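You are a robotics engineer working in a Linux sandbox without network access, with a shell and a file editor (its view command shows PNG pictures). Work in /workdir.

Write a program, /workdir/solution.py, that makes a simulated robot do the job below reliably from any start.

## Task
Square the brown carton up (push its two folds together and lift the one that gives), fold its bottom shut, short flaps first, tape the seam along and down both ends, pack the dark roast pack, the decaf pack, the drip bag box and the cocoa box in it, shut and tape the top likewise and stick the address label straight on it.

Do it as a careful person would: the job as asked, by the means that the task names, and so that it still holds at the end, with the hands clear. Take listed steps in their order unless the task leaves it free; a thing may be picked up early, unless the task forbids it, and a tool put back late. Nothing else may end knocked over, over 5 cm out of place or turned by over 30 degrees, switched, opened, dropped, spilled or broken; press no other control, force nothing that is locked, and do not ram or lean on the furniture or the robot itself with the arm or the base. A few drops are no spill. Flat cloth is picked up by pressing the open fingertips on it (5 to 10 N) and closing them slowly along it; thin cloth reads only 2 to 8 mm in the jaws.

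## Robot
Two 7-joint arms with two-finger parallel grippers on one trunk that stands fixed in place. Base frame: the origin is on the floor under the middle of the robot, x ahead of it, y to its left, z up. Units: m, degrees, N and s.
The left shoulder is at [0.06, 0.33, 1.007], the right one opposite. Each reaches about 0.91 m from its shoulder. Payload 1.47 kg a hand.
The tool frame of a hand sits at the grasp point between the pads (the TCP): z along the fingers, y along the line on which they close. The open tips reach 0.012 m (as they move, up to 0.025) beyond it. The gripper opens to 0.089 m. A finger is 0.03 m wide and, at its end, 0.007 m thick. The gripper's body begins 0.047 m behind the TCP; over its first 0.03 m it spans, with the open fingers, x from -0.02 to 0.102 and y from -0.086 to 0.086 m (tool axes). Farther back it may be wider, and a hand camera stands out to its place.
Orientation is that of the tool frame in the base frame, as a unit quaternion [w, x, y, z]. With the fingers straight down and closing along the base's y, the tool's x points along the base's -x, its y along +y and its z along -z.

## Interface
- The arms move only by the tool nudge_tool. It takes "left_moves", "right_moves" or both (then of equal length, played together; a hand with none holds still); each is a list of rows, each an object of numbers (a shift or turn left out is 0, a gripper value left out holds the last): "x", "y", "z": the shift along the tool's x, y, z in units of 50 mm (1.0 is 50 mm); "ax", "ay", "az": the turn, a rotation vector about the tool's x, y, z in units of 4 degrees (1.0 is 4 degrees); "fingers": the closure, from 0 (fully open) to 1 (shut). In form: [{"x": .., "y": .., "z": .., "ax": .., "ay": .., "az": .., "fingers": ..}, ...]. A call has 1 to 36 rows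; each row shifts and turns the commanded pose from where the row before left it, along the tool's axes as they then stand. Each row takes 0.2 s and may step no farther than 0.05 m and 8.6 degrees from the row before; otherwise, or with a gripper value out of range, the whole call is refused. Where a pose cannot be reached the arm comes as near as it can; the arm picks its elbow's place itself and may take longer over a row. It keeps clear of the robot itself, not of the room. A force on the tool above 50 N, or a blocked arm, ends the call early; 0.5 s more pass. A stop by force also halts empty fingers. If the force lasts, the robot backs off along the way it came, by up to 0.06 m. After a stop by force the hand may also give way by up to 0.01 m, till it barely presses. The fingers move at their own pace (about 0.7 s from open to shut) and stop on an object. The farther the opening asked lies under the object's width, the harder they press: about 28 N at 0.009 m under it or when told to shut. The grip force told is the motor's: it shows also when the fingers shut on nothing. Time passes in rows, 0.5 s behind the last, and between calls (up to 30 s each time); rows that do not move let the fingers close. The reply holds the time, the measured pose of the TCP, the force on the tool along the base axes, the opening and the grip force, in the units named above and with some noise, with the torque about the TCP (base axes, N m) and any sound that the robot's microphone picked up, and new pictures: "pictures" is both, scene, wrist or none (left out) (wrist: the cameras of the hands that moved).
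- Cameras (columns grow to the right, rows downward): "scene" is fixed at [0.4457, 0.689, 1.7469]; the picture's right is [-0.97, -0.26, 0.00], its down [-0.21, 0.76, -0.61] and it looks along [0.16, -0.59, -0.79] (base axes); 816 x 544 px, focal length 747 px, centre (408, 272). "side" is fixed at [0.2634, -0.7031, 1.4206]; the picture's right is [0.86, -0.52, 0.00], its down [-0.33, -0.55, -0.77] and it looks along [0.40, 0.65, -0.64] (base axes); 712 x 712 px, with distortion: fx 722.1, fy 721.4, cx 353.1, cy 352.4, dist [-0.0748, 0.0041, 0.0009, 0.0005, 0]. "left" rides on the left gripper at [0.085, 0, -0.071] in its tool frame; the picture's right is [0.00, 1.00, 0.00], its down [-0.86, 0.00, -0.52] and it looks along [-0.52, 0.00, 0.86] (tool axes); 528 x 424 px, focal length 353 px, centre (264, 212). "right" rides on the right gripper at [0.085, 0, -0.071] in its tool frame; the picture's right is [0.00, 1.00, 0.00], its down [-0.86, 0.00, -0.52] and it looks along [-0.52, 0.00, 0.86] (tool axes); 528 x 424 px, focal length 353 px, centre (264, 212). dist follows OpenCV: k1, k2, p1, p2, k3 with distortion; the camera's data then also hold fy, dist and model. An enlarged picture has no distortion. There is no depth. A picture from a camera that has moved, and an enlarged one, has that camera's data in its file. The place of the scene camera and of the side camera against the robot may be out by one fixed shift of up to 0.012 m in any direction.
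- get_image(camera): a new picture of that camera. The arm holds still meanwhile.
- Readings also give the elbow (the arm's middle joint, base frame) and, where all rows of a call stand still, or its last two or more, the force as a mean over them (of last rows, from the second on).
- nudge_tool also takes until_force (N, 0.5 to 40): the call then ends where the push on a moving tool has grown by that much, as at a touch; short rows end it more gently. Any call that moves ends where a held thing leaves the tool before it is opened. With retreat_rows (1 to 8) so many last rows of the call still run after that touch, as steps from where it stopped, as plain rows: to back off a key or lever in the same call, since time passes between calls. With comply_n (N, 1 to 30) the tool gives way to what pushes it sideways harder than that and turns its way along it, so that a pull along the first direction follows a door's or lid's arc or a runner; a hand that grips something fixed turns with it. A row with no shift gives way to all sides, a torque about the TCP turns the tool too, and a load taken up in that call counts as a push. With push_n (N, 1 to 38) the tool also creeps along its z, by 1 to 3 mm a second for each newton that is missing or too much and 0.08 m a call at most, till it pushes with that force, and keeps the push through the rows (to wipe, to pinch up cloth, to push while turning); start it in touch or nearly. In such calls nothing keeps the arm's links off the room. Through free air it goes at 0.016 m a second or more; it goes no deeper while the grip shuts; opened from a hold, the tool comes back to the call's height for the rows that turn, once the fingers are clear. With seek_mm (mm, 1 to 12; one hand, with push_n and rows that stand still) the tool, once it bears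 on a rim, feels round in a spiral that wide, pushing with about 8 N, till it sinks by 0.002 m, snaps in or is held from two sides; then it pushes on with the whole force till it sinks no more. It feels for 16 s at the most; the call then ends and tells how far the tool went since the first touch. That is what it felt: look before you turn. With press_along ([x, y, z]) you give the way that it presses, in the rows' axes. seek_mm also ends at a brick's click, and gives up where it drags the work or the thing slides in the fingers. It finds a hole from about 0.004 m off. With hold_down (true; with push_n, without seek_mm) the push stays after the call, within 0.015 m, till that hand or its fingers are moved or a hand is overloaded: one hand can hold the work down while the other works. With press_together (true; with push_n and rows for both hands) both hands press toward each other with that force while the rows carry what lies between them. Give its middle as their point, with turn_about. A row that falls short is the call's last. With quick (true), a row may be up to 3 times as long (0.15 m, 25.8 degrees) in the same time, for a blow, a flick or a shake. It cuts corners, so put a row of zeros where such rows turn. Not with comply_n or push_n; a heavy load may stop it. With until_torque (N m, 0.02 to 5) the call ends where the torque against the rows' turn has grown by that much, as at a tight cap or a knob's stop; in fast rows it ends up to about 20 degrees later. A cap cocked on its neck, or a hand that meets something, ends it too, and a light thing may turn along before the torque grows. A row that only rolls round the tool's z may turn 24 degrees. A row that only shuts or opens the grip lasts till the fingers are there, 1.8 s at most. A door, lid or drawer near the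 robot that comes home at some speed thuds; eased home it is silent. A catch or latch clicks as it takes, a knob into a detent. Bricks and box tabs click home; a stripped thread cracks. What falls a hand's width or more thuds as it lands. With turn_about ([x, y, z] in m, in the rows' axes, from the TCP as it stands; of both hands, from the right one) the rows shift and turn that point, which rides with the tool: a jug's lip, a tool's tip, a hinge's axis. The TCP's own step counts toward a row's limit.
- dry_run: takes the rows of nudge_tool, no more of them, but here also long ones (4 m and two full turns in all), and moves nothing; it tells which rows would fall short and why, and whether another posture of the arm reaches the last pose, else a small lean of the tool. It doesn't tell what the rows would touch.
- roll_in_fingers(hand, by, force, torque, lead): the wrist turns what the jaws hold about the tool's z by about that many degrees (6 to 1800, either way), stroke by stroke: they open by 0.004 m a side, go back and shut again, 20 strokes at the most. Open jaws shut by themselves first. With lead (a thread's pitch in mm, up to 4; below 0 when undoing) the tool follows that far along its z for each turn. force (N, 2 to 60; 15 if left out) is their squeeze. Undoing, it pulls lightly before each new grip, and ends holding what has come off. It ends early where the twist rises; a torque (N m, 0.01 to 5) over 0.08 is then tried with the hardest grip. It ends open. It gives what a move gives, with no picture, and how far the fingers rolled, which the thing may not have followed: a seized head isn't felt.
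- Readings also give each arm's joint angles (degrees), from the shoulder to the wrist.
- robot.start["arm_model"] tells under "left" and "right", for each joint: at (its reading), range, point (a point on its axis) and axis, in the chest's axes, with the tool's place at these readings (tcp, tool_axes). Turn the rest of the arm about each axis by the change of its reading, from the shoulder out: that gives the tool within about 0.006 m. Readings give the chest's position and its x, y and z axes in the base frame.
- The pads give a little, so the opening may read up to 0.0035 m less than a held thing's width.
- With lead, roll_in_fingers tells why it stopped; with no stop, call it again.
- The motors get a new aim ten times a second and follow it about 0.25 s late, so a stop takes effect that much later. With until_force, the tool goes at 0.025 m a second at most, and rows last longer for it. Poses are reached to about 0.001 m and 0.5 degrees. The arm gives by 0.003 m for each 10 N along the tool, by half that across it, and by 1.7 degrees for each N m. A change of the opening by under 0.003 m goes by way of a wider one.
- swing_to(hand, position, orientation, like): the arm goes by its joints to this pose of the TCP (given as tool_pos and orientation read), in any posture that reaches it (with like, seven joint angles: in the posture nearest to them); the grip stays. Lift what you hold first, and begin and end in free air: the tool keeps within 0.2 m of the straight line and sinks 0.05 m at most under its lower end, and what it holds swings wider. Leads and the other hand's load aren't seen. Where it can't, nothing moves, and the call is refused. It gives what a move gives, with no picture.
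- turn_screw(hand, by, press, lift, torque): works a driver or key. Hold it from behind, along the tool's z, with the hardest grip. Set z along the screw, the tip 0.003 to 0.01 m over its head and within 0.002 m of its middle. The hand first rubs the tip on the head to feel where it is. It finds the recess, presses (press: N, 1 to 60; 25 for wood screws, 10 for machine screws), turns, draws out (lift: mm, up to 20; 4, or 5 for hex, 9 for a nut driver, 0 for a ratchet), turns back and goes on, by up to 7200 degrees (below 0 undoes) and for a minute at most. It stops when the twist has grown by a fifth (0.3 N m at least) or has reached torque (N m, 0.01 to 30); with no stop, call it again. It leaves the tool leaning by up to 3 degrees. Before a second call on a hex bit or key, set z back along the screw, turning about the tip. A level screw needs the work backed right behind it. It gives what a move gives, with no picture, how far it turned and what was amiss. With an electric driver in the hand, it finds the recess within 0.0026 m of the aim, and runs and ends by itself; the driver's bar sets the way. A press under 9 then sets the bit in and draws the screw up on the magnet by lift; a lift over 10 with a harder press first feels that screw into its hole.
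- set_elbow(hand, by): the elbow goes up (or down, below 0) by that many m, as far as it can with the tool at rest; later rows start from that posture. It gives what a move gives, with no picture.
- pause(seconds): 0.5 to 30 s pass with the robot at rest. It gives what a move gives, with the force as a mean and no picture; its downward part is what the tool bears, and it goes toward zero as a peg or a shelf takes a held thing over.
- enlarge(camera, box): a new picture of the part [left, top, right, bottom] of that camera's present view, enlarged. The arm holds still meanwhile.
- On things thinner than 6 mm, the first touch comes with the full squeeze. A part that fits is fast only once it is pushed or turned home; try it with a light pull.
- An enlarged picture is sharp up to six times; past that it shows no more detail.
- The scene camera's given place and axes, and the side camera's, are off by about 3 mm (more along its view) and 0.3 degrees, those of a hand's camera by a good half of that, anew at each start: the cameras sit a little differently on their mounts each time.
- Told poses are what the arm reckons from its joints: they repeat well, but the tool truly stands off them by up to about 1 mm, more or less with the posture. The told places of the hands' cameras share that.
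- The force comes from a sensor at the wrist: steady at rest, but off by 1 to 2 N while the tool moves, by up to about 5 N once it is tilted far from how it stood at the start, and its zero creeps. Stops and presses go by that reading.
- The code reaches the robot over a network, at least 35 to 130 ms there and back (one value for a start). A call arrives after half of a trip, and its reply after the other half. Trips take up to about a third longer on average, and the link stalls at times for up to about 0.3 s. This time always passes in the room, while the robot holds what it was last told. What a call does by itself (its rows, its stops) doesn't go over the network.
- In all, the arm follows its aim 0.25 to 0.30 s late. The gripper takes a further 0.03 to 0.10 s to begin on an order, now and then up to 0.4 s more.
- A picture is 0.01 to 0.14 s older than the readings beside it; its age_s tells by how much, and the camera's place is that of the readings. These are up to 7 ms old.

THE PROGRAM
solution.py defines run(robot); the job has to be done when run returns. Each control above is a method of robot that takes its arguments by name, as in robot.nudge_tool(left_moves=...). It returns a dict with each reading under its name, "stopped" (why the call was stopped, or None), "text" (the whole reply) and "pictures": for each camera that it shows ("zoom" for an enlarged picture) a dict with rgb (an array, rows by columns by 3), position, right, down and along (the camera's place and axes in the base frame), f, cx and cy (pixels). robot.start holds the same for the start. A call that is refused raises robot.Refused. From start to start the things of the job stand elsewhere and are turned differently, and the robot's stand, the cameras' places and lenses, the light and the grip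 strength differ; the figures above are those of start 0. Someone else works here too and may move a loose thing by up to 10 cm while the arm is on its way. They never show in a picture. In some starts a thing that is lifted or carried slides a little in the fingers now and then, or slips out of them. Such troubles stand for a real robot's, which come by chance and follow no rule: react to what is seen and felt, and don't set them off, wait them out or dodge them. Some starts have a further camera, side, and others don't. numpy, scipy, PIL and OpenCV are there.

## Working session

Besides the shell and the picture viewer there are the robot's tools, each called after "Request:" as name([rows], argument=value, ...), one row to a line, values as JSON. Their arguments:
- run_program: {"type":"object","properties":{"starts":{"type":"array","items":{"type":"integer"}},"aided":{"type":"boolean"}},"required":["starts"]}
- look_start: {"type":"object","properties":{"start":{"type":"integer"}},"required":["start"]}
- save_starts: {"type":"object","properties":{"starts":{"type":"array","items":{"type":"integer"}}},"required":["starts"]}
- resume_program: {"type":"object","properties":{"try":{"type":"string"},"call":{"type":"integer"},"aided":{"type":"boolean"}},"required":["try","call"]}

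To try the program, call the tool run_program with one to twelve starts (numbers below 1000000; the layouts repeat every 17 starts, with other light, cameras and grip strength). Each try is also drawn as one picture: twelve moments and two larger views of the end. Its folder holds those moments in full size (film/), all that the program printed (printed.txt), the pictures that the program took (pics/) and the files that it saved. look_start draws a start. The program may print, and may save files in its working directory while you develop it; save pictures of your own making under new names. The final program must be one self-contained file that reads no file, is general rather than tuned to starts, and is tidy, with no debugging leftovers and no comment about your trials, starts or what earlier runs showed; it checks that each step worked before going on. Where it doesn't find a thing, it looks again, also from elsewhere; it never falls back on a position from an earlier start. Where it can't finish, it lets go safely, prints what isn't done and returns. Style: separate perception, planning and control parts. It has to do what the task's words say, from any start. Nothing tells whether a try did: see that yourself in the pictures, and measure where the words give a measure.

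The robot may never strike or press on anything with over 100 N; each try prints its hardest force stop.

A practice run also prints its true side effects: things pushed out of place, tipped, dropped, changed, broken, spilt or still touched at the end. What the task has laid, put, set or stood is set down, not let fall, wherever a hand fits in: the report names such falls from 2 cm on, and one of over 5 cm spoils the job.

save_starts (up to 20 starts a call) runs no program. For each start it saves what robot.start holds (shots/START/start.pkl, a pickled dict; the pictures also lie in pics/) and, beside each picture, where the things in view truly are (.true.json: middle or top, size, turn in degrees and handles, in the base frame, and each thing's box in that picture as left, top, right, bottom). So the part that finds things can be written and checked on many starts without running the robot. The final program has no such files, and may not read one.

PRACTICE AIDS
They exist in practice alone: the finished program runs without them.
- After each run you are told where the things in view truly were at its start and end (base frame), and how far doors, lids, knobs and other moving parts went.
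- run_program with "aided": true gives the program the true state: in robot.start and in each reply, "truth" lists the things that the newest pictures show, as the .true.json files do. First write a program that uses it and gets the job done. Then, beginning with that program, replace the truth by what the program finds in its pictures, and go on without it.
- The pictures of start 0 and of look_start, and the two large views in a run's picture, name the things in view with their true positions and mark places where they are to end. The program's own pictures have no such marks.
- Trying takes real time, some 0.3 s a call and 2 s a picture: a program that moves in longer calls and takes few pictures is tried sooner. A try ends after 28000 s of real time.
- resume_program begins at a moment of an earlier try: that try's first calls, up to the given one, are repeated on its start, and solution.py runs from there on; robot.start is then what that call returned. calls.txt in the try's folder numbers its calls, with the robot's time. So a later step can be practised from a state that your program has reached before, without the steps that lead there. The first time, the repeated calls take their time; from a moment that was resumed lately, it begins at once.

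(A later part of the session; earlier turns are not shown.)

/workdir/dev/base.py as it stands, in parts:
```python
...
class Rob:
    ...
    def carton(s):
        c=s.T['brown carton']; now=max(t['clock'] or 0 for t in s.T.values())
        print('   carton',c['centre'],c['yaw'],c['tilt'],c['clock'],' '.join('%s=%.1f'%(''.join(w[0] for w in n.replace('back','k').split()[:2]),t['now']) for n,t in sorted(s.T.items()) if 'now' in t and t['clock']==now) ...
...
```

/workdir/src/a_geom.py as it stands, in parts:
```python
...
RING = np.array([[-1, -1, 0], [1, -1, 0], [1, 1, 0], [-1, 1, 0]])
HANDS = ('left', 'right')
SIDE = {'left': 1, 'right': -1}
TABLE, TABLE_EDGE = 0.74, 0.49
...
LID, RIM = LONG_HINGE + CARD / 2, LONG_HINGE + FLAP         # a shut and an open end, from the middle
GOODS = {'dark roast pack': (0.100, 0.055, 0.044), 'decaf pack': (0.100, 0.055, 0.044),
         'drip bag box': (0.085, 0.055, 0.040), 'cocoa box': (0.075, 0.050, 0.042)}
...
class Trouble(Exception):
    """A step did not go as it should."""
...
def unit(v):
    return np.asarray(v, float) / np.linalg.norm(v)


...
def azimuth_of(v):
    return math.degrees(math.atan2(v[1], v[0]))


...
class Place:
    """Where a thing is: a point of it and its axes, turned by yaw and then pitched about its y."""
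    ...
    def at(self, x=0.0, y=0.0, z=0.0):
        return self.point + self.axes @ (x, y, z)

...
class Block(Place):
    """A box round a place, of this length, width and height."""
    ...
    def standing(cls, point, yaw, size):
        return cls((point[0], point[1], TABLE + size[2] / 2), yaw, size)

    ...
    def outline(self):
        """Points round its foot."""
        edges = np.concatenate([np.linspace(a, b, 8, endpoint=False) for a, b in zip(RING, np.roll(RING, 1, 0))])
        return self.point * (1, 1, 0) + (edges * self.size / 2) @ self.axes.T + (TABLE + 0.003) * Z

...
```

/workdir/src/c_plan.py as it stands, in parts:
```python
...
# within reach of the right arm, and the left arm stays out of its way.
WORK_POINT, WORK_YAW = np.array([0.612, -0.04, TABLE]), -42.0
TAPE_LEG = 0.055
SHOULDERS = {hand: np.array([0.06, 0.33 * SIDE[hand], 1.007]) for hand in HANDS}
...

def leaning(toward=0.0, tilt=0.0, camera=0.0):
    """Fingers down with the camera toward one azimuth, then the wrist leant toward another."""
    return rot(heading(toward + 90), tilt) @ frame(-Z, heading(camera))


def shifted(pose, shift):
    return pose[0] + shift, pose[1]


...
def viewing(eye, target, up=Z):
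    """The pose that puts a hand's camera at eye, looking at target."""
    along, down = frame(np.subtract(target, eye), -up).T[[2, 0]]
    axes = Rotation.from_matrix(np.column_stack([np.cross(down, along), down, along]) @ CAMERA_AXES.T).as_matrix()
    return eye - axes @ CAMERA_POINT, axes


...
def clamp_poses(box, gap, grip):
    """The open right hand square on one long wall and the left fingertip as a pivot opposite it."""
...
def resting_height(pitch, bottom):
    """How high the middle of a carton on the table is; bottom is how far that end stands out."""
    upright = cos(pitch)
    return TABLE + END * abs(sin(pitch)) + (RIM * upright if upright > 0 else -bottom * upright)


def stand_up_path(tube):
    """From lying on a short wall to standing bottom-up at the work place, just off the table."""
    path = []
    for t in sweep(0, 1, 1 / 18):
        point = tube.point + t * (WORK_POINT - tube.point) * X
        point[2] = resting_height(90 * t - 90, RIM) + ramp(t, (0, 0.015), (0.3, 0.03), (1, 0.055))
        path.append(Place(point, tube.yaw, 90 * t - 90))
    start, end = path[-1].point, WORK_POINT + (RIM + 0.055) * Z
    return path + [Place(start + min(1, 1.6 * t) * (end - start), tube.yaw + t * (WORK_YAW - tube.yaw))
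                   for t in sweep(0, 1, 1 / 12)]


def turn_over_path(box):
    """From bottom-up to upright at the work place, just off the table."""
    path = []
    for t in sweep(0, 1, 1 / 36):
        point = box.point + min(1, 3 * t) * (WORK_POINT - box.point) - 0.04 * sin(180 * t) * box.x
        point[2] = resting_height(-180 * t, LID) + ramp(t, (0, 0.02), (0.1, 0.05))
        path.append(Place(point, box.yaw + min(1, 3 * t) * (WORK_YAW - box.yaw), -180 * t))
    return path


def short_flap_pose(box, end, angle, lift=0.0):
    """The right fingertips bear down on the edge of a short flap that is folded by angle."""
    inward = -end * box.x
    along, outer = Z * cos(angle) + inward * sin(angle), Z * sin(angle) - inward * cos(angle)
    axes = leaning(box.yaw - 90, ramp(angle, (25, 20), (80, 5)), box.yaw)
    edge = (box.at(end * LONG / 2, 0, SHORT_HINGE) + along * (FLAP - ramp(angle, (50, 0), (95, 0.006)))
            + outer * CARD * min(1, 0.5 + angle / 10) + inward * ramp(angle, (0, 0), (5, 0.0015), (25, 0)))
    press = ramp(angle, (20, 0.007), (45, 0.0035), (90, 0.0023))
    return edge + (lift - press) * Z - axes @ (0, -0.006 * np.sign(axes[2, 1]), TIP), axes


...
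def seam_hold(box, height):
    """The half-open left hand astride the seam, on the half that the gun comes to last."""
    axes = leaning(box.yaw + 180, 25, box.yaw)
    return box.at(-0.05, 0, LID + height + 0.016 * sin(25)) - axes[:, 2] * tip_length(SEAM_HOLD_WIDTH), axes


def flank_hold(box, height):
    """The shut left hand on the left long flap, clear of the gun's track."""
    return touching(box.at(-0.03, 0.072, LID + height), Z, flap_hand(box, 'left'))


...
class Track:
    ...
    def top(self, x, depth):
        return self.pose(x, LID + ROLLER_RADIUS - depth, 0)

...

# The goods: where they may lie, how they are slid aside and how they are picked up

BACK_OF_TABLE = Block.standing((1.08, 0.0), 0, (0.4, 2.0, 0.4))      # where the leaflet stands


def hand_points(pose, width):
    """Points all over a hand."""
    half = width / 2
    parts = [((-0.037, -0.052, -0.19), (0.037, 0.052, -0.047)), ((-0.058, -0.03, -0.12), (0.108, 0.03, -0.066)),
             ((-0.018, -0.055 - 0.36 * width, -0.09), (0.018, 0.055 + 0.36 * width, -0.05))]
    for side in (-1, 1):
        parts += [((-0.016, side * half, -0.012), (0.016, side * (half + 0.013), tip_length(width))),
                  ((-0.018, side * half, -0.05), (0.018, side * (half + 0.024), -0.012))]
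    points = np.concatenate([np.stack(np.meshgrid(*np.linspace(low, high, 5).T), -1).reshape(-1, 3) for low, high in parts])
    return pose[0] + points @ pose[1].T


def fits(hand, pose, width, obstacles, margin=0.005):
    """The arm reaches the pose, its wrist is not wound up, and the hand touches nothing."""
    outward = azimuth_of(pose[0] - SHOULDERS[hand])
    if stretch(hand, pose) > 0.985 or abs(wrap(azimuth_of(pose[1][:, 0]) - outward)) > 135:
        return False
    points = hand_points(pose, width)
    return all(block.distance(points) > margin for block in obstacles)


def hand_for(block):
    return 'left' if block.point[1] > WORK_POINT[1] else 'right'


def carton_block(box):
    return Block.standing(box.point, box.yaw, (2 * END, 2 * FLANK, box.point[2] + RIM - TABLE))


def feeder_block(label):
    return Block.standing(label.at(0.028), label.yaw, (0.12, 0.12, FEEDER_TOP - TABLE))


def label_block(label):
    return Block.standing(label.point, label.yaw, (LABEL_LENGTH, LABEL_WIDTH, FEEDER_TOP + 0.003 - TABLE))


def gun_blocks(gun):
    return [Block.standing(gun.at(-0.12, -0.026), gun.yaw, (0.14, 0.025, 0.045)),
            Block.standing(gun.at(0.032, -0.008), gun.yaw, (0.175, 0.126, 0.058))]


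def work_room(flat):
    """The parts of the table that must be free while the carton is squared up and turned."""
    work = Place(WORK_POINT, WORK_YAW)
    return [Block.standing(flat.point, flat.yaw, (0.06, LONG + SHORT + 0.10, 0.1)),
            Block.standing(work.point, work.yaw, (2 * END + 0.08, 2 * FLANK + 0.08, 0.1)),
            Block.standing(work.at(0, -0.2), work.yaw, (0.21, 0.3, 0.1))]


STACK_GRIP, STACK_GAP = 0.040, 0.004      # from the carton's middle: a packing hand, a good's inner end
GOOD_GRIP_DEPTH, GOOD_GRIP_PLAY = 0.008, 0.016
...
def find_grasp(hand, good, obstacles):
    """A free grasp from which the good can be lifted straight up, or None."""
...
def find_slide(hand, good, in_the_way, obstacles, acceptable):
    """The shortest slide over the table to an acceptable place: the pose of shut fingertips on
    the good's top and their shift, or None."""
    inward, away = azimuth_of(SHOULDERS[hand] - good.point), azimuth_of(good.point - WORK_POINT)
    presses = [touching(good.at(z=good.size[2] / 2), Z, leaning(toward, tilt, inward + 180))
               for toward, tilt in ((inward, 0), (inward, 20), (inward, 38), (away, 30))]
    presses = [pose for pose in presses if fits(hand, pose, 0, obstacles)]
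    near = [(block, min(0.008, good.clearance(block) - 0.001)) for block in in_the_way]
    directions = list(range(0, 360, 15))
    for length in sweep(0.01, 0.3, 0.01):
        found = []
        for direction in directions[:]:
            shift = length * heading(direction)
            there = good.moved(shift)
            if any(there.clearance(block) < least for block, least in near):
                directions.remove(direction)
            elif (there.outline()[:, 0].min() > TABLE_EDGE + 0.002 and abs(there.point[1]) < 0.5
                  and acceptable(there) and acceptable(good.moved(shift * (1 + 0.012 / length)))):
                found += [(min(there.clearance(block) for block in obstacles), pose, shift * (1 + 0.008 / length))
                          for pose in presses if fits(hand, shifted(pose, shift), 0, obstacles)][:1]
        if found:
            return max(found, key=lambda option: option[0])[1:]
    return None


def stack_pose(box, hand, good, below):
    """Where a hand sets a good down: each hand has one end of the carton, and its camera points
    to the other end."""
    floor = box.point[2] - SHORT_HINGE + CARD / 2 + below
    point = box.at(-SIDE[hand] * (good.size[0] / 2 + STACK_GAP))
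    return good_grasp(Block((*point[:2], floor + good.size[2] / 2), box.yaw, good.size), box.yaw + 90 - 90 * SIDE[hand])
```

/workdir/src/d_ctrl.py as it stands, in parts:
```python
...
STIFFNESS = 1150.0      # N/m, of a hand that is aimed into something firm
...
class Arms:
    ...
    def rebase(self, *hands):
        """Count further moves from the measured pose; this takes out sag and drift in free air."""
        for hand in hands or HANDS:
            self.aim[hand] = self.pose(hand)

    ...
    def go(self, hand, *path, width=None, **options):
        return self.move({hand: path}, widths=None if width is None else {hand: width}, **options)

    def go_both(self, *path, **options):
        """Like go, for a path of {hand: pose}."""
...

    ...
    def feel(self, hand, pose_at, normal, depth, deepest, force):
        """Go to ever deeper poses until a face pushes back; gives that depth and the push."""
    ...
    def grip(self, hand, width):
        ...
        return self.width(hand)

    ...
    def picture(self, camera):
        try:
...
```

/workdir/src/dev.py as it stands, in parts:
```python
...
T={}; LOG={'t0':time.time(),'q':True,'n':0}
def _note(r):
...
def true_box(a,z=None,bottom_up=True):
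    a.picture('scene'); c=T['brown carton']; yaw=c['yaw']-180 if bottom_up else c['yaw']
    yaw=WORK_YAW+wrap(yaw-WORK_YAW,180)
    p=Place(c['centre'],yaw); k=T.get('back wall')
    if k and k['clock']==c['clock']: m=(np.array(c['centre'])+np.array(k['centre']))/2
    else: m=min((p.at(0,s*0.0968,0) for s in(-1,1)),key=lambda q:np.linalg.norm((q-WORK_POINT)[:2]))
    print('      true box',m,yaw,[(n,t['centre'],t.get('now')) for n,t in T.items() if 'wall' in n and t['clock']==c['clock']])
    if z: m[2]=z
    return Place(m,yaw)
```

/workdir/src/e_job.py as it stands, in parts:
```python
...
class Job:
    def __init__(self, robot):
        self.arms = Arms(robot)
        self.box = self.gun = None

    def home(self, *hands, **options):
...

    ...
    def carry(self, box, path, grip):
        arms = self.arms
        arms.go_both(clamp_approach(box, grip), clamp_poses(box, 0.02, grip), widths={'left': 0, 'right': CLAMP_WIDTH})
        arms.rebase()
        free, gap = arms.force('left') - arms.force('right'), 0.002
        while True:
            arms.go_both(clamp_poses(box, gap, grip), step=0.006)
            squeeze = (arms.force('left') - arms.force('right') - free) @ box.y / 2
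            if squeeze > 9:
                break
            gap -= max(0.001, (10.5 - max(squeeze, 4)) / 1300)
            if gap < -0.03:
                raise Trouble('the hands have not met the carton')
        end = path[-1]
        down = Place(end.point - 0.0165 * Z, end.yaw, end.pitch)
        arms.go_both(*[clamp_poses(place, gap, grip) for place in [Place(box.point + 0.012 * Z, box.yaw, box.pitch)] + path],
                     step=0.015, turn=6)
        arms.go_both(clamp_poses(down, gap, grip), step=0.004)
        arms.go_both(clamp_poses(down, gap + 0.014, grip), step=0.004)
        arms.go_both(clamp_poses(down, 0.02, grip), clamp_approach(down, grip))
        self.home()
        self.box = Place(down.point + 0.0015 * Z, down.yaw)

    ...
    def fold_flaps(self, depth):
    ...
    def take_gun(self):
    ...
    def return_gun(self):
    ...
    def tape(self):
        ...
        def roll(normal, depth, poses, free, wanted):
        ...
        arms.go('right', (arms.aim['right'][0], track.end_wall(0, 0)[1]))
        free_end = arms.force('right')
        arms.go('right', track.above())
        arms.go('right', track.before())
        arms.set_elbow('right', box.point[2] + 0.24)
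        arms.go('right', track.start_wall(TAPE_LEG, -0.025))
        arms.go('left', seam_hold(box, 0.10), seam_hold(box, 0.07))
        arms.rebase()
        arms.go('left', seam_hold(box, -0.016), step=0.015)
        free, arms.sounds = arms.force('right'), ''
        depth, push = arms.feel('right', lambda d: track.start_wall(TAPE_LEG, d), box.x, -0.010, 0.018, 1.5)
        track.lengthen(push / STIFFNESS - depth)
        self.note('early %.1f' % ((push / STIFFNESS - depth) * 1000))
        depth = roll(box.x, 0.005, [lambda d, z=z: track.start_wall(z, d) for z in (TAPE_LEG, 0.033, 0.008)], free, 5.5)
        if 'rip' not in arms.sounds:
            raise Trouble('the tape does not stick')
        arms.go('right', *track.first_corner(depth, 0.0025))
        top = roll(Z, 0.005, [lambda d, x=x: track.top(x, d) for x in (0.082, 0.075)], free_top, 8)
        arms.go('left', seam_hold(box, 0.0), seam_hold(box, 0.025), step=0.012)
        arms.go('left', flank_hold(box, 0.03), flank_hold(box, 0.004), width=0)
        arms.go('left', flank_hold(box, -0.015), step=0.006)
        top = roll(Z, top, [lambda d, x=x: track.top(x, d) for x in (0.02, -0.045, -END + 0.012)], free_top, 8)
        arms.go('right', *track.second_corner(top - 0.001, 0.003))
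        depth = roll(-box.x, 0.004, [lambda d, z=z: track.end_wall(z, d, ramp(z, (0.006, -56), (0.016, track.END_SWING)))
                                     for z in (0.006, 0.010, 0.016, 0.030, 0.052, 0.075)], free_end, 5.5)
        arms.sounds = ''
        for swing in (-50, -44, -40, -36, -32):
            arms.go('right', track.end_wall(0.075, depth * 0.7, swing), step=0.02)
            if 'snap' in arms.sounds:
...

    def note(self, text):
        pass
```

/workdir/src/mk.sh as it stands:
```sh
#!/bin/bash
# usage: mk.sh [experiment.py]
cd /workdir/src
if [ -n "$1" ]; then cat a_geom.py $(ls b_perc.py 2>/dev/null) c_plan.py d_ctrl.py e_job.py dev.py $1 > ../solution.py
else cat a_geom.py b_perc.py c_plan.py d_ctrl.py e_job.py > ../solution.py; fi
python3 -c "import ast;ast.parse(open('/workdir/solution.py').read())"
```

View /workdir/v/a.png

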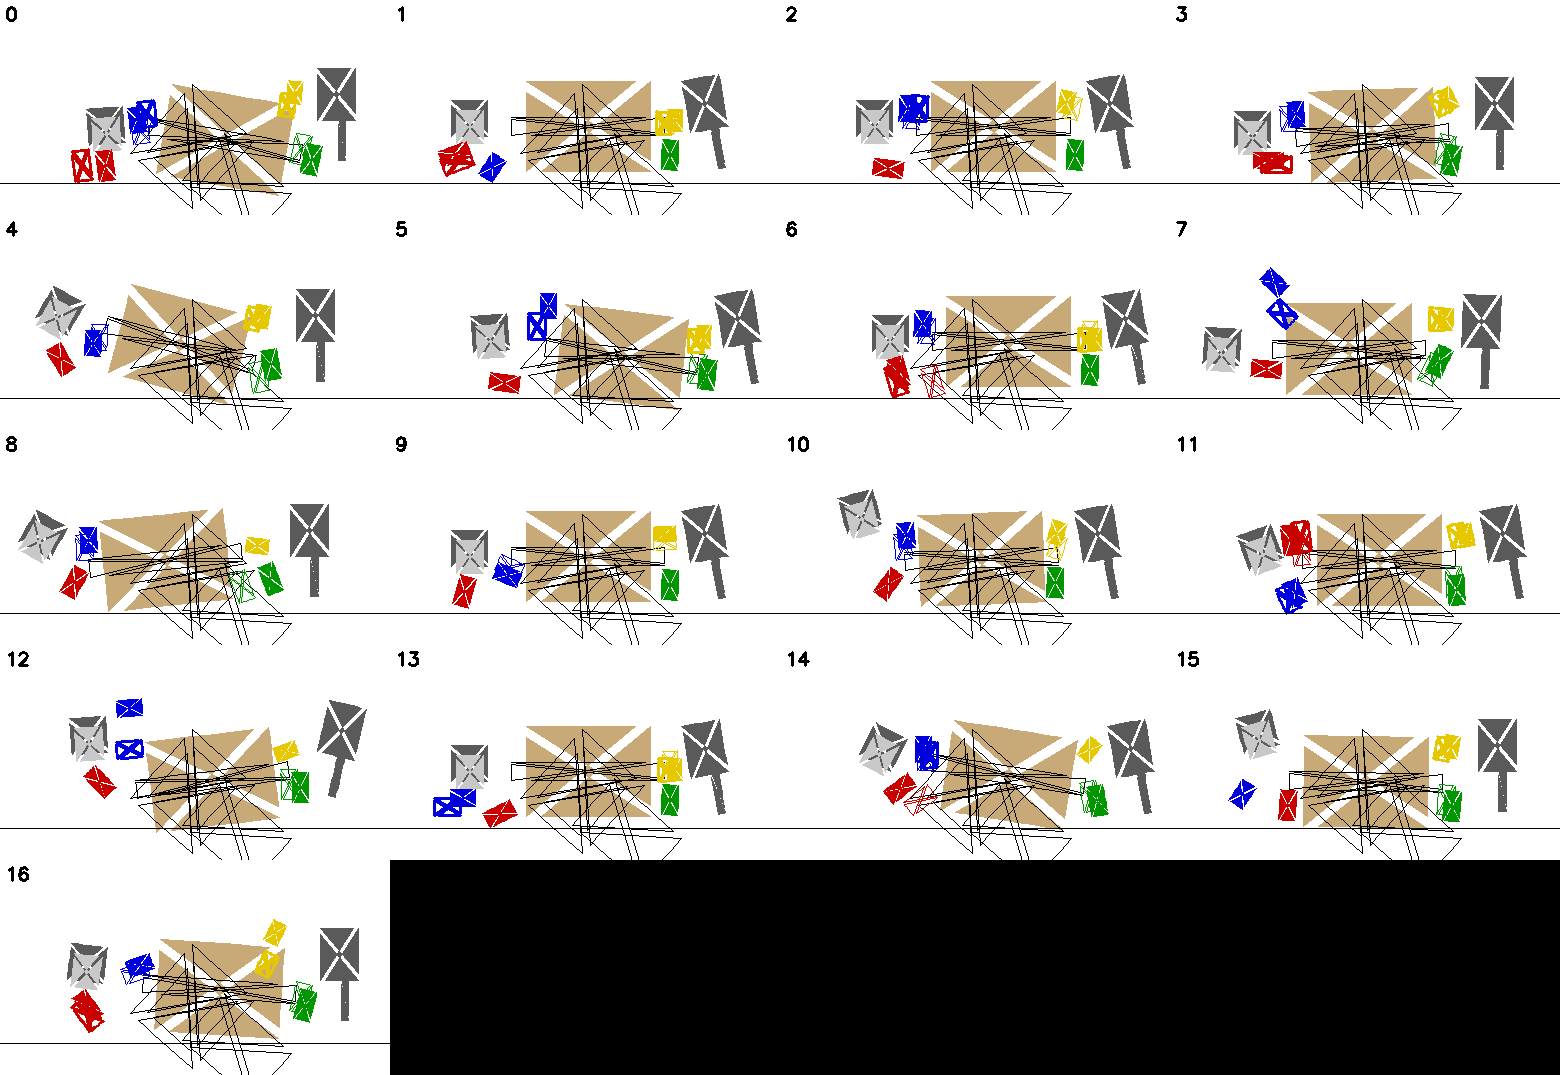

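```bash
cd /workdir/src; python3 - <<'EOF'
s=open('a_geom.py').read()
s=s.replace("np.roll(RING, 1, 0)","np.roll(RING, -1, 0)")
open('a_geom.py','w').write(s)
s=open('c_plan.py').read()
s=s.replace("WORK_POINT, WORK_YAW = np.array([0.612, -0.04, TABLE]), -42.0\nTAPE_LEG = 0.055","WORK_YAW, TAPE_LEG = -42.0, 0.055")
s=s.replace('''def leaning(''','''def work_place(label):
    """Where the carton stands: before the robot, with room for a good between it and the feeder."""
    return Place((0.612, np.clip(label.point[1] - 0.32, -0.08, -0.04), TABLE), WORK_YAW)


def leaning(''',1)
s=s.replace("def stand_up_path(tube):","def stand_up_path(tube, work):").replace("def turn_over_path(box):","def turn_over_path(box, work):")
a=s.index("def stand_up_path"); b=s.index("def short_flap_pose")
s=s[:a]+s[a:b].replace("WORK_POINT","work.point").replace("WORK_YAW","work.yaw")+s[b:]
s=s.replace("block.point[1] > WORK_POINT[1]","block.point[1] > -0.05")
s=s.replace("def work_room(flat):","def work_room(flat, work):").replace("    work = Place(WORK_POINT, WORK_YAW)\n","")
s=s.replace("    inward, away = azimuth_of(SHOULDERS[hand] - good.point), azimuth_of(good.point - WORK_POINT)\n","    inward = azimuth_of(SHOULDERS[hand] - good.point)\n").replace("(away, 30))]","(90 * SIDE[hand], 25))]")
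s=s.replace("STACK_GRIP, STACK_GAP = 0.040, 0.004 ","STACK_GRIP, STACK_GAP = 0.041, 0.007 ")
open('c_plan.py','w').write(s)

s=open('e_job.py').read()
s=s.replace("seam_hold(box, -0.016)","seam_hold(box, -0.0145)").replace("flank_hold(box, -0.015)","flank_hold(box, -0.0125)")
s=s.replace("        self.box = self.gun = None\n","        self.box = self.gun = self.label = self.work = None\n        self.goods, self.stacks = {}, dict.fromkeys(HANDS, 0.0)\n")
s=s.replace("""        down = Place(end.point - 0.0165 * Z, end.yaw, end.pitch)
""","""        down = Place(end.point * (1, 1, 0) + (resting_height(end.pitch, LID) - 0.001) * Z, end.yaw, end.pitch)
""")
s=s.replace("        arms.go_both(clamp_poses(down, gap, grip), step=0.004)\n","        arms.go_both(clamp_poses(Place(down.point + 0.014 * Z, down.yaw, down.pitch), gap, grip), step=0.015)\n        arms.go_both(clamp_poses(down, gap, grip), step=0.004)\n")
s=s.replace("Place(down.point + 0.0015 * Z, down.yaw)","Place(down.point + 0.001 * Z, down.yaw)")
s=s.replace("    # Flaps\n",'''    # The goods

    def slide(self, hand, press, shift):
        """Draw a good over the table with the shut fingertips on its top."""
        arms = self.arms
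        high = press[0] * (1, 1, 0) + 1.02 * Z, press[1]
        arms.go(hand, high, shifted(press, 0.03 * Z), width=0)
        arms.rebase(hand)
        depth, push = arms.feel(hand, lambda d: shifted(press, -d * Z), Z, -0.002, 0.012, 2.0)
        bearing = shifted(press, -(depth + (6.5 - push) / STIFFNESS) * Z)
        arms.go(hand, bearing, bearing, shifted(bearing, shift), step=0.008)
        self.note('slid', hand)
        arms.go(hand, shifted(press, shift + 0.012 * Z), step=0.008)
        arms.go(hand, shifted(high, shift))

    def pack(self, name):
        arms, box = self.arms, self.box
        good = self.see_good(name)
        hand = hand_for(good)
        solid = [other for key, other in self.goods.items() if key != name] + gun_blocks(self.gun)
        solid += [feeder_block(self.label), carton_block(box)]
        obstacles = solid + [label_block(self.label)]
        if find_grasp(hand, good, obstacles) is None:
            self.slide(hand, *find_slide(hand, good, solid, obstacles, lambda there: find_grasp(hand, there, obstacles)))
            good = self.see_good(name)
        grasp = find_grasp(hand, good, obstacles)
        high = grasp[0] * (1, 1, 0) + (box.point[2] + RIM + 0.065) * Z, grasp[1]
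        arms.go(hand, high, shifted(grasp, 0.075 * Z), width=good.size[1] + GOOD_GRIP_PLAY)
        arms.rebase(hand)
        arms.picture(hand)
        arms.go(hand, shifted(grasp, 0.035 * Z))
        if not arms.go(hand, grasp, guard=8):
            raise Trouble('a finger has landed on something')
        if abs(arms.grip(hand, 0) - good.size[1]) > 0.006:
            raise Trouble('the %s is not in the fingers' % name)
        arms.carrying[hand] = True
        arms.go(hand, shifted(grasp, 0.02 * Z), step=0.01)
        spot = stack_pose(box, hand, good, self.stacks[hand])
        entry = shifted(spot, SIDE[hand] * 0.018 * box.x)
        over = entry[0] * (1, 1, 0) + high[0][2] * Z, entry[1]
        arms.go(hand, high, over)
        arms.rebase(hand)
        arms.picture(hand)
        clear = max(self.stacks.values()) - self.stacks[hand] + 0.015
        if not arms.go(hand, shifted(entry, clear * Z), shifted(spot, clear * Z), shifted(spot, 0.010 * Z), guard=9):
            raise Trouble('the %s does not go in' % name)
        arms.feel(hand, lambda d: shifted(spot, -d * Z), Z, -0.002, 0.012, 3.0)
        self.note('set', hand)
        arms.carrying[hand] = False
        arms.grip(hand, good.size[1] + 0.012)
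        arms.go(hand, shifted(spot, 0.04 * Z), shifted(entry, 0.06 * Z), over, step=0.025)
        arms.picture(hand)
        self.stacks[hand] += good.size[2]
        del self.goods[name]
        self.home(hand)

    # Flaps
''')
s=s.replace("def note(self, text):","def note(self, text, hand='right'):")
open('e_job.py','w').write(s)
s=open('dev.py').read()
s=s.replace("(q-WORK_POINT)","(q-(0.612,-0.05,0))")
s+='''def _see_good(s,name):
    g=s.goods[name]; h=hand_for(g); s.arms.go(h,good_view(h,g)); s.arms.picture(h)
    s.goods[name]=Block.standing(T[name]['centre'],T[name]['yaw'],GOODS[name]); print('      good',name,T[name]['centre'],T[name]['yaw'],T[name]['clock']); return s.goods[name]
Job.see_good=_see_good
def start7(j):
    j.gun=Place(Place([0.679,-0.435,0.769],-2).at(0.0355,0.0085),-2); j.label=Place([0.636,0.43,0.815],-4); j.work=work_place(j.label)
    for n,(x,y,w) in zip(GOODS,((.588,.28,-95),(.587,-.27,-26),(.876,.254,-134),(.754,-.317,-1))): j.goods[n]=Block.standing((x,y),w,GOODS[n])
'''
open('dev.py','w').write(s)
open('c_plan.py','a').write('''

def good_view(hand, good):
    """A hand's camera nearly over a good, higher than the carton."""
    outward = unit((good.point - SHOULDERS[hand]) * (1, 1, 0))
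    back = max(0.03, np.linalg.norm((good.point - SHOULDERS[hand])[:2]) - 0.62)
    return viewing(good.point - back * outward + 0.36 * Z, good.point - 0.03 * outward, outward)
''')
EOF
cat > x6.py <<'EOF'
def run(robot):
    _note(robot.start); j=Job(robot); a=j.arms; start7(j)
    try:
        j.box=true_box(a,TABLE+LID)
        for n in GOODS: j.pack(n); print(T[n])
        j.box=true_box(a,TABLE+LID)
        j.fold_flaps(96); j.box=true_box(a,TABLE+LID)
        j.take_gun(); j.tape(); j.return_gun(); box=j.box
        a.go('left',viewing(box.at(-0.27,0.05,0.25),box.at(-0.11,0,0.0))); a.picture('left'); j.home('left')
        a.go('right',viewing(box.at(0.20,-0.22,0.25),box.at(0.11,0,0.0))); a.picture('right'); j.home('right')
    except Trouble as e: print('TROUBLE',e); a.picture('scene')
EOF
./mk.sh x6.py
```

```text
(no output)
```

Request:
resume_program(try="046_start7", call=139, aided=true)

```text
start 7: the program ran to its end; ended at 391 s after 50 calls; force stops 0; side effects: none; picture: runs/047_start7/film.png
truly, at the start (base frame, m): brown carton middle [0.655, 0.1, 0.742], turned -90.0 degrees; dark roast pack middle [0.588, 0.28, 0.762], turned -95.0 degrees; brown carton inside top [0.605, 0.099, 0.838], turned -90.0 degrees; decaf pack middle [0.587, -0.27, 0.762], turned -26.0 degrees; drip bag box middle [0.876, 0.254, 0.76], turned -134.0 degrees; cocoa box middle [0.754, -0.317, 0.761], turned -1.0 degrees; address label middle [0.636, 0.43, 0.815], turned -94.0 degrees; brown carton back bottom flap middle [0.551, -0.091, 0.752], turned to 0.0 degrees (shut 90.0, open 0.0); brown carton right bottom flap middle [0.555, -0.106, 0.745], turned to -0.0 degrees (shut 90.0, open 0.0); brown carton back wall middle [0.655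, -0.09, 0.752], turned to 178.0 degrees (shut 90.0, open 0.0); brown carton right wall middle [0.655, -0.106, 0.745], turned to 2.0 degrees (shut 90.0, open 0.0); brown carton front bottom flap middle [0.551, 0.099, 0.742], turned to 0.0 degrees (shut 90.0, open 0.0); brown carton left bottom flap middle [0.555, 0.114, 0.749], turned to 0.0 degrees (shut 90.0, open 0.0); brown carton left wall middle [0.654, 0.115, 0.749], turned to 2.0 degrees (shut 90.0, open 0.0); brown carton back top flap middle [0.759, -0.09, 0.752], turned to 0.0 degrees (shut 90.0, open 0.0); brown carton right top flap middle [0.755, -0.105, 0.745], turned to -0.0 degrees (shut 90.0, open 0.0)
truly, at the end (base frame, m): brown carton middle [0.677, 0.033, 0.797], turned -42.0 degrees; dark roast pack middle [0.571, -0.002, 0.769], turned -42.0 degrees; decaf pack middle [0.656, -0.079, 0.769], turned 138.0 degrees; drip bag box middle [0.774, 0.226, 0.76], turned -133.0 degrees; cocoa box middle [0.754, -0.317, 0.761], turned -1.0 degrees; address label middle [0.636, 0.43, 0.815], turned -94.0 degrees; brown carton front top flap middle [0.676, 0.032, 0.901], turned to 1.5 degrees (shut 90.0, open 0.0); brown carton back top flap middle [0.551, -0.115, 0.901], turned to -0.8 degrees (shut 90.0, open 0.0); brown carton left top flap middle [0.531, 0.034, 0.897], turned to 0.0 degrees (shut 90.0, open 0.0); label feeder middle [0.664, 0.429, 0.777], turned -94.0 degrees; brown carton back wall middle [0.552, -0.115, 0.797], turned to 91.7 degrees (shut 90.0, open 0.0); brown carton right top flap middle [0.698, -0.115, 0.897], turned to 0.1 degrees (shut 90.0, open 0.0); brown carton left wall middle [0.531, 0.034, 0.797], turned to 88.3 degrees (shut 90.0, open 0.0); brown carton front bottom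 flap middle [0.645, -0.003, 0.742], turned to 90.0 degrees (shut 90.0, open 0.0); brown carton left bottom flap middle [0.568, 0.003, 0.745], turned to 89.8 degrees (shut 90.0, open 0.0); brown carton right wall middle [0.698, -0.115, 0.797], turned to 88.3 degrees (shut 90.0, open 0.0)
truly, parts that move: brown carton back bottom flap turns from 90 (shut) to 0 (open) degrees: 0 at the start, 0 to 90.1 on the way, 90 at the end; brown carton right bottom flap turns from 90 (shut) to 0 (open) degrees: -0 at the start, -0 to 89.9 on the way, 89.8 at the end; brown carton back wall turns from 90 (shut) to 0 (open) degrees: 178 at the start, 91.7 to 178 on the way, 91.7 at the end; brown carton right wall turns from 90 (shut) to 0 (open) degrees: 2 at the start, 2 to 88.3 on the way, 88.3 at the end; brown carton front bottom flap turns from 90 (shut) to 0 (open) degrees: 0 at the start, 0 to 90.2 on the way, 90 at the end; brown carton left bottom flap turns from 90 (shut) to 0 (open) degrees: 0 at the start, 0 to 89.9 on the way, 89.8 at the end; brown carton left wall turns from 90 (shut) to 0 (open) degrees: 2 at the start, 2 to 88.3 on the way, 88.3 at the end; brown carton back top flap turns from 90 (shut) to 0 (open) degrees: 0 at the start, -0.8 to 0.8 on the way, -0.8 at the end
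25 30 34 110 -22 47 46] 
25 t339.5/139 r[601 -277 776] F[0.1 0.3 0.2] w71 q[-24 34 33 110 -26 43 49] 
26 t341.1/141 r[601 -277 776] F[0.2 0.2 0.3] w55 q[-24 34 33 110 -26 43 49] 
27 t342.1/143 r[601 -277 796] F[0.2 0.1 -1.5] w55 q[-25 32 34 110 -24 45 48] 
28 t348.1/154 r[631 -57 1013] F[0.2 0.1 -1.2] w55 q[-6 46 61 61 -40 91 -94] 
29 pic right C[677 33 797] y-42 t90 kb=90 fb=90 lb=90 rb=90 rw=88
30 t358.4/172 r[643 -69 794] F[0.5 0.1 -1.0] w55 q[-11 59 54 79 -49 67 -89] 
31 t359.5/174 r[644 -68 786] F[0.3 0.5 -1.1] w55 q[-11 60 54 79 -50 66 -89] 
32 t360.3/175 r[644 -68 784] F[0.6 0.3 -0.9] w55 q[-11 60 54 79 -50 66 -89] 
33 t361.1/177 r[644 -68 782] F[-0.1 0.0 3.0] w55 q[-11 60 54 79 -50 66 -89] 
      # set dev [0.9 -0.1 -3.0] [0.3 0.0 -0.1] tq [-0.03 -0.00 -0.00] el [0.33 -0.34 1.12]
34 t362.1/179 r[644 -68 780] F[0.3 0.2 0.4] w68 q[-11 60 53 79 -50 66 -89] 
35 t364.9/182 r[632 -57 1014] F[0.6 0.2 -0.1] w68 q[-5 47 60 59 -39 92 -95] 
36 pic right C[677 33 797] y-42 t90 kb=90 fb=90 lb=90 rb=90 rw=88
37 t369.2/188 r[450 -299 1082] F[0.2 0.5 -0.3] w68 q[-130 41 147 133 -31 66 30] 
{'name': 'decaf pack', 'centre': [0.656, -0.079, 0.769], 'size': [0.1, 0.055, 0.044], 'yaw': 138.0, 'tilt': 0, 'foot_top_z': [0.747, 0.791], 'clock': 369.2}
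38 t372.1/192 l[689 272 1010] F[-0.5 0.2 0.3] w68 q[11 9 -8 129 -10 -15 10] 
39 pic left C[677 33 797] y-42 t90 kb=90 fb=90 lb=90 rb=90 rw=88
      good drip bag box [0.876, 0.254, 0.76] -134.0 None
40 t375.1/197 l[860 256 839] F[0.0 -0.2 -0.1] w0 q[1 56 5 71 -11 16 7] 
41 t376.9/199 l[861 256 811] F[-0.4 0.3 0.3] w0 q[2 59 5 70 -11 14 7] 
42 t377.8/200 l[862 256 808] F[-0.1 0.4 0.5] w0 q[2 60 5 70 -11 14 7] 
43 t378.6/201 l[862 256 807] F[-0.7 0.3 2.3] w0 q[2 60 5 70 -11 13 7] 
44 t382.4/209 l[759 228 807] F[0.7 0.5 4.1] w0 q[11 42 -4 103 -12 -4 15] 
      # slid dev [5.0 -0.4 -3.3] [0.0 0.7 0.0] tq [-0.07 0.13 0.01] el [0.29 0.29 1.19]
45 t383.6/210 l[756 227 821] F[-0.2 0.3 0.0] w0 q[10 40 -4 104 -12 -2 15] 
46 t385.1/213 l[756 227 1019] F[-0.2 0.5 -0.4] w0 q[6 21 3 97 -8 24 9] 
47 t387.1/216 l[690 271 1009] F[-0.3 0.5 -0.3] w0 q[12 10 -10 129 -14 -15 13] 
48 pic left C[677 33 797] y-42 t90 kb=90 fb=90 lb=90 rb=90 rw=88
      good drip bag box [0.774, 0.226, 0.76] -133.0 None
49 t391.0/222 l[756 225 1012] F[-0.2 -0.9 0.0] w71 q[-4 64 62 20 -49 98 -100] !! row 15 (row 15: the arm is stretched; short by 0.004 m and 4.0 degrees)
TROUBLE a pose is out of reach
50 pic scene C[677 33 797] y-42 t90 kb=90 fb=90 lb=90 rb=90 rw=88
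```

```bash
cd /workdir; ls; ls src dev runs | head -120; wc -l src/*.py
```

```text
dev
pics
runs
shots
solution.py
src
start0
v
dev:
base.py
e1.py
e10.py
e11.py
e12.py
e13.py
e14.py
e15.py
e16.py
e17.py
e18.py
e19.py
e2.py
e3.py
e4.py
e5.py
e6.py
e7.py
e8.py
e9.py
grid.py
kin.py
lay.py
lib2.py
m.py
off.py
rect.py

runs:
002_start0
003_start0
004_start7
005_start7
006_start7
007_start7
008_start7
009_start7
010_start7
011_start7
012_start7
013_start7
014_start7
015_start7
016_start7
017_start7
018_start7
019_start7
020_start7
021_start7
022_start7
023_start7
024_start7
025_start7
026_start7
027_start7
028_start7
029_start7
030_start7
031_start7
032_start7
033_start7
034_start7
035_start7
036_start7
037_start7
038_start7
039_start7
040_start7
041_start7
042_start7
043_start7
044_start7
045_start7
046_start7
047_start7

src:
a_geom.py
c_plan.py
d_ctrl.py
dev.py
e_job.py
mk.sh
x1.py
x2.py
x3.py
x4.py
x5.py
x6.py
  134 src/a_geom.py
  321 src/c_plan.py
  144 src/d_ctrl.py
   48 src/dev.py
  220 src/e_job.py
   11 src/x1.py
   12 src/x2.py
   11 src/x3.py
   19 src/x4.py
    7 src/x5.py
   11 src/x6.py
  938 total
```

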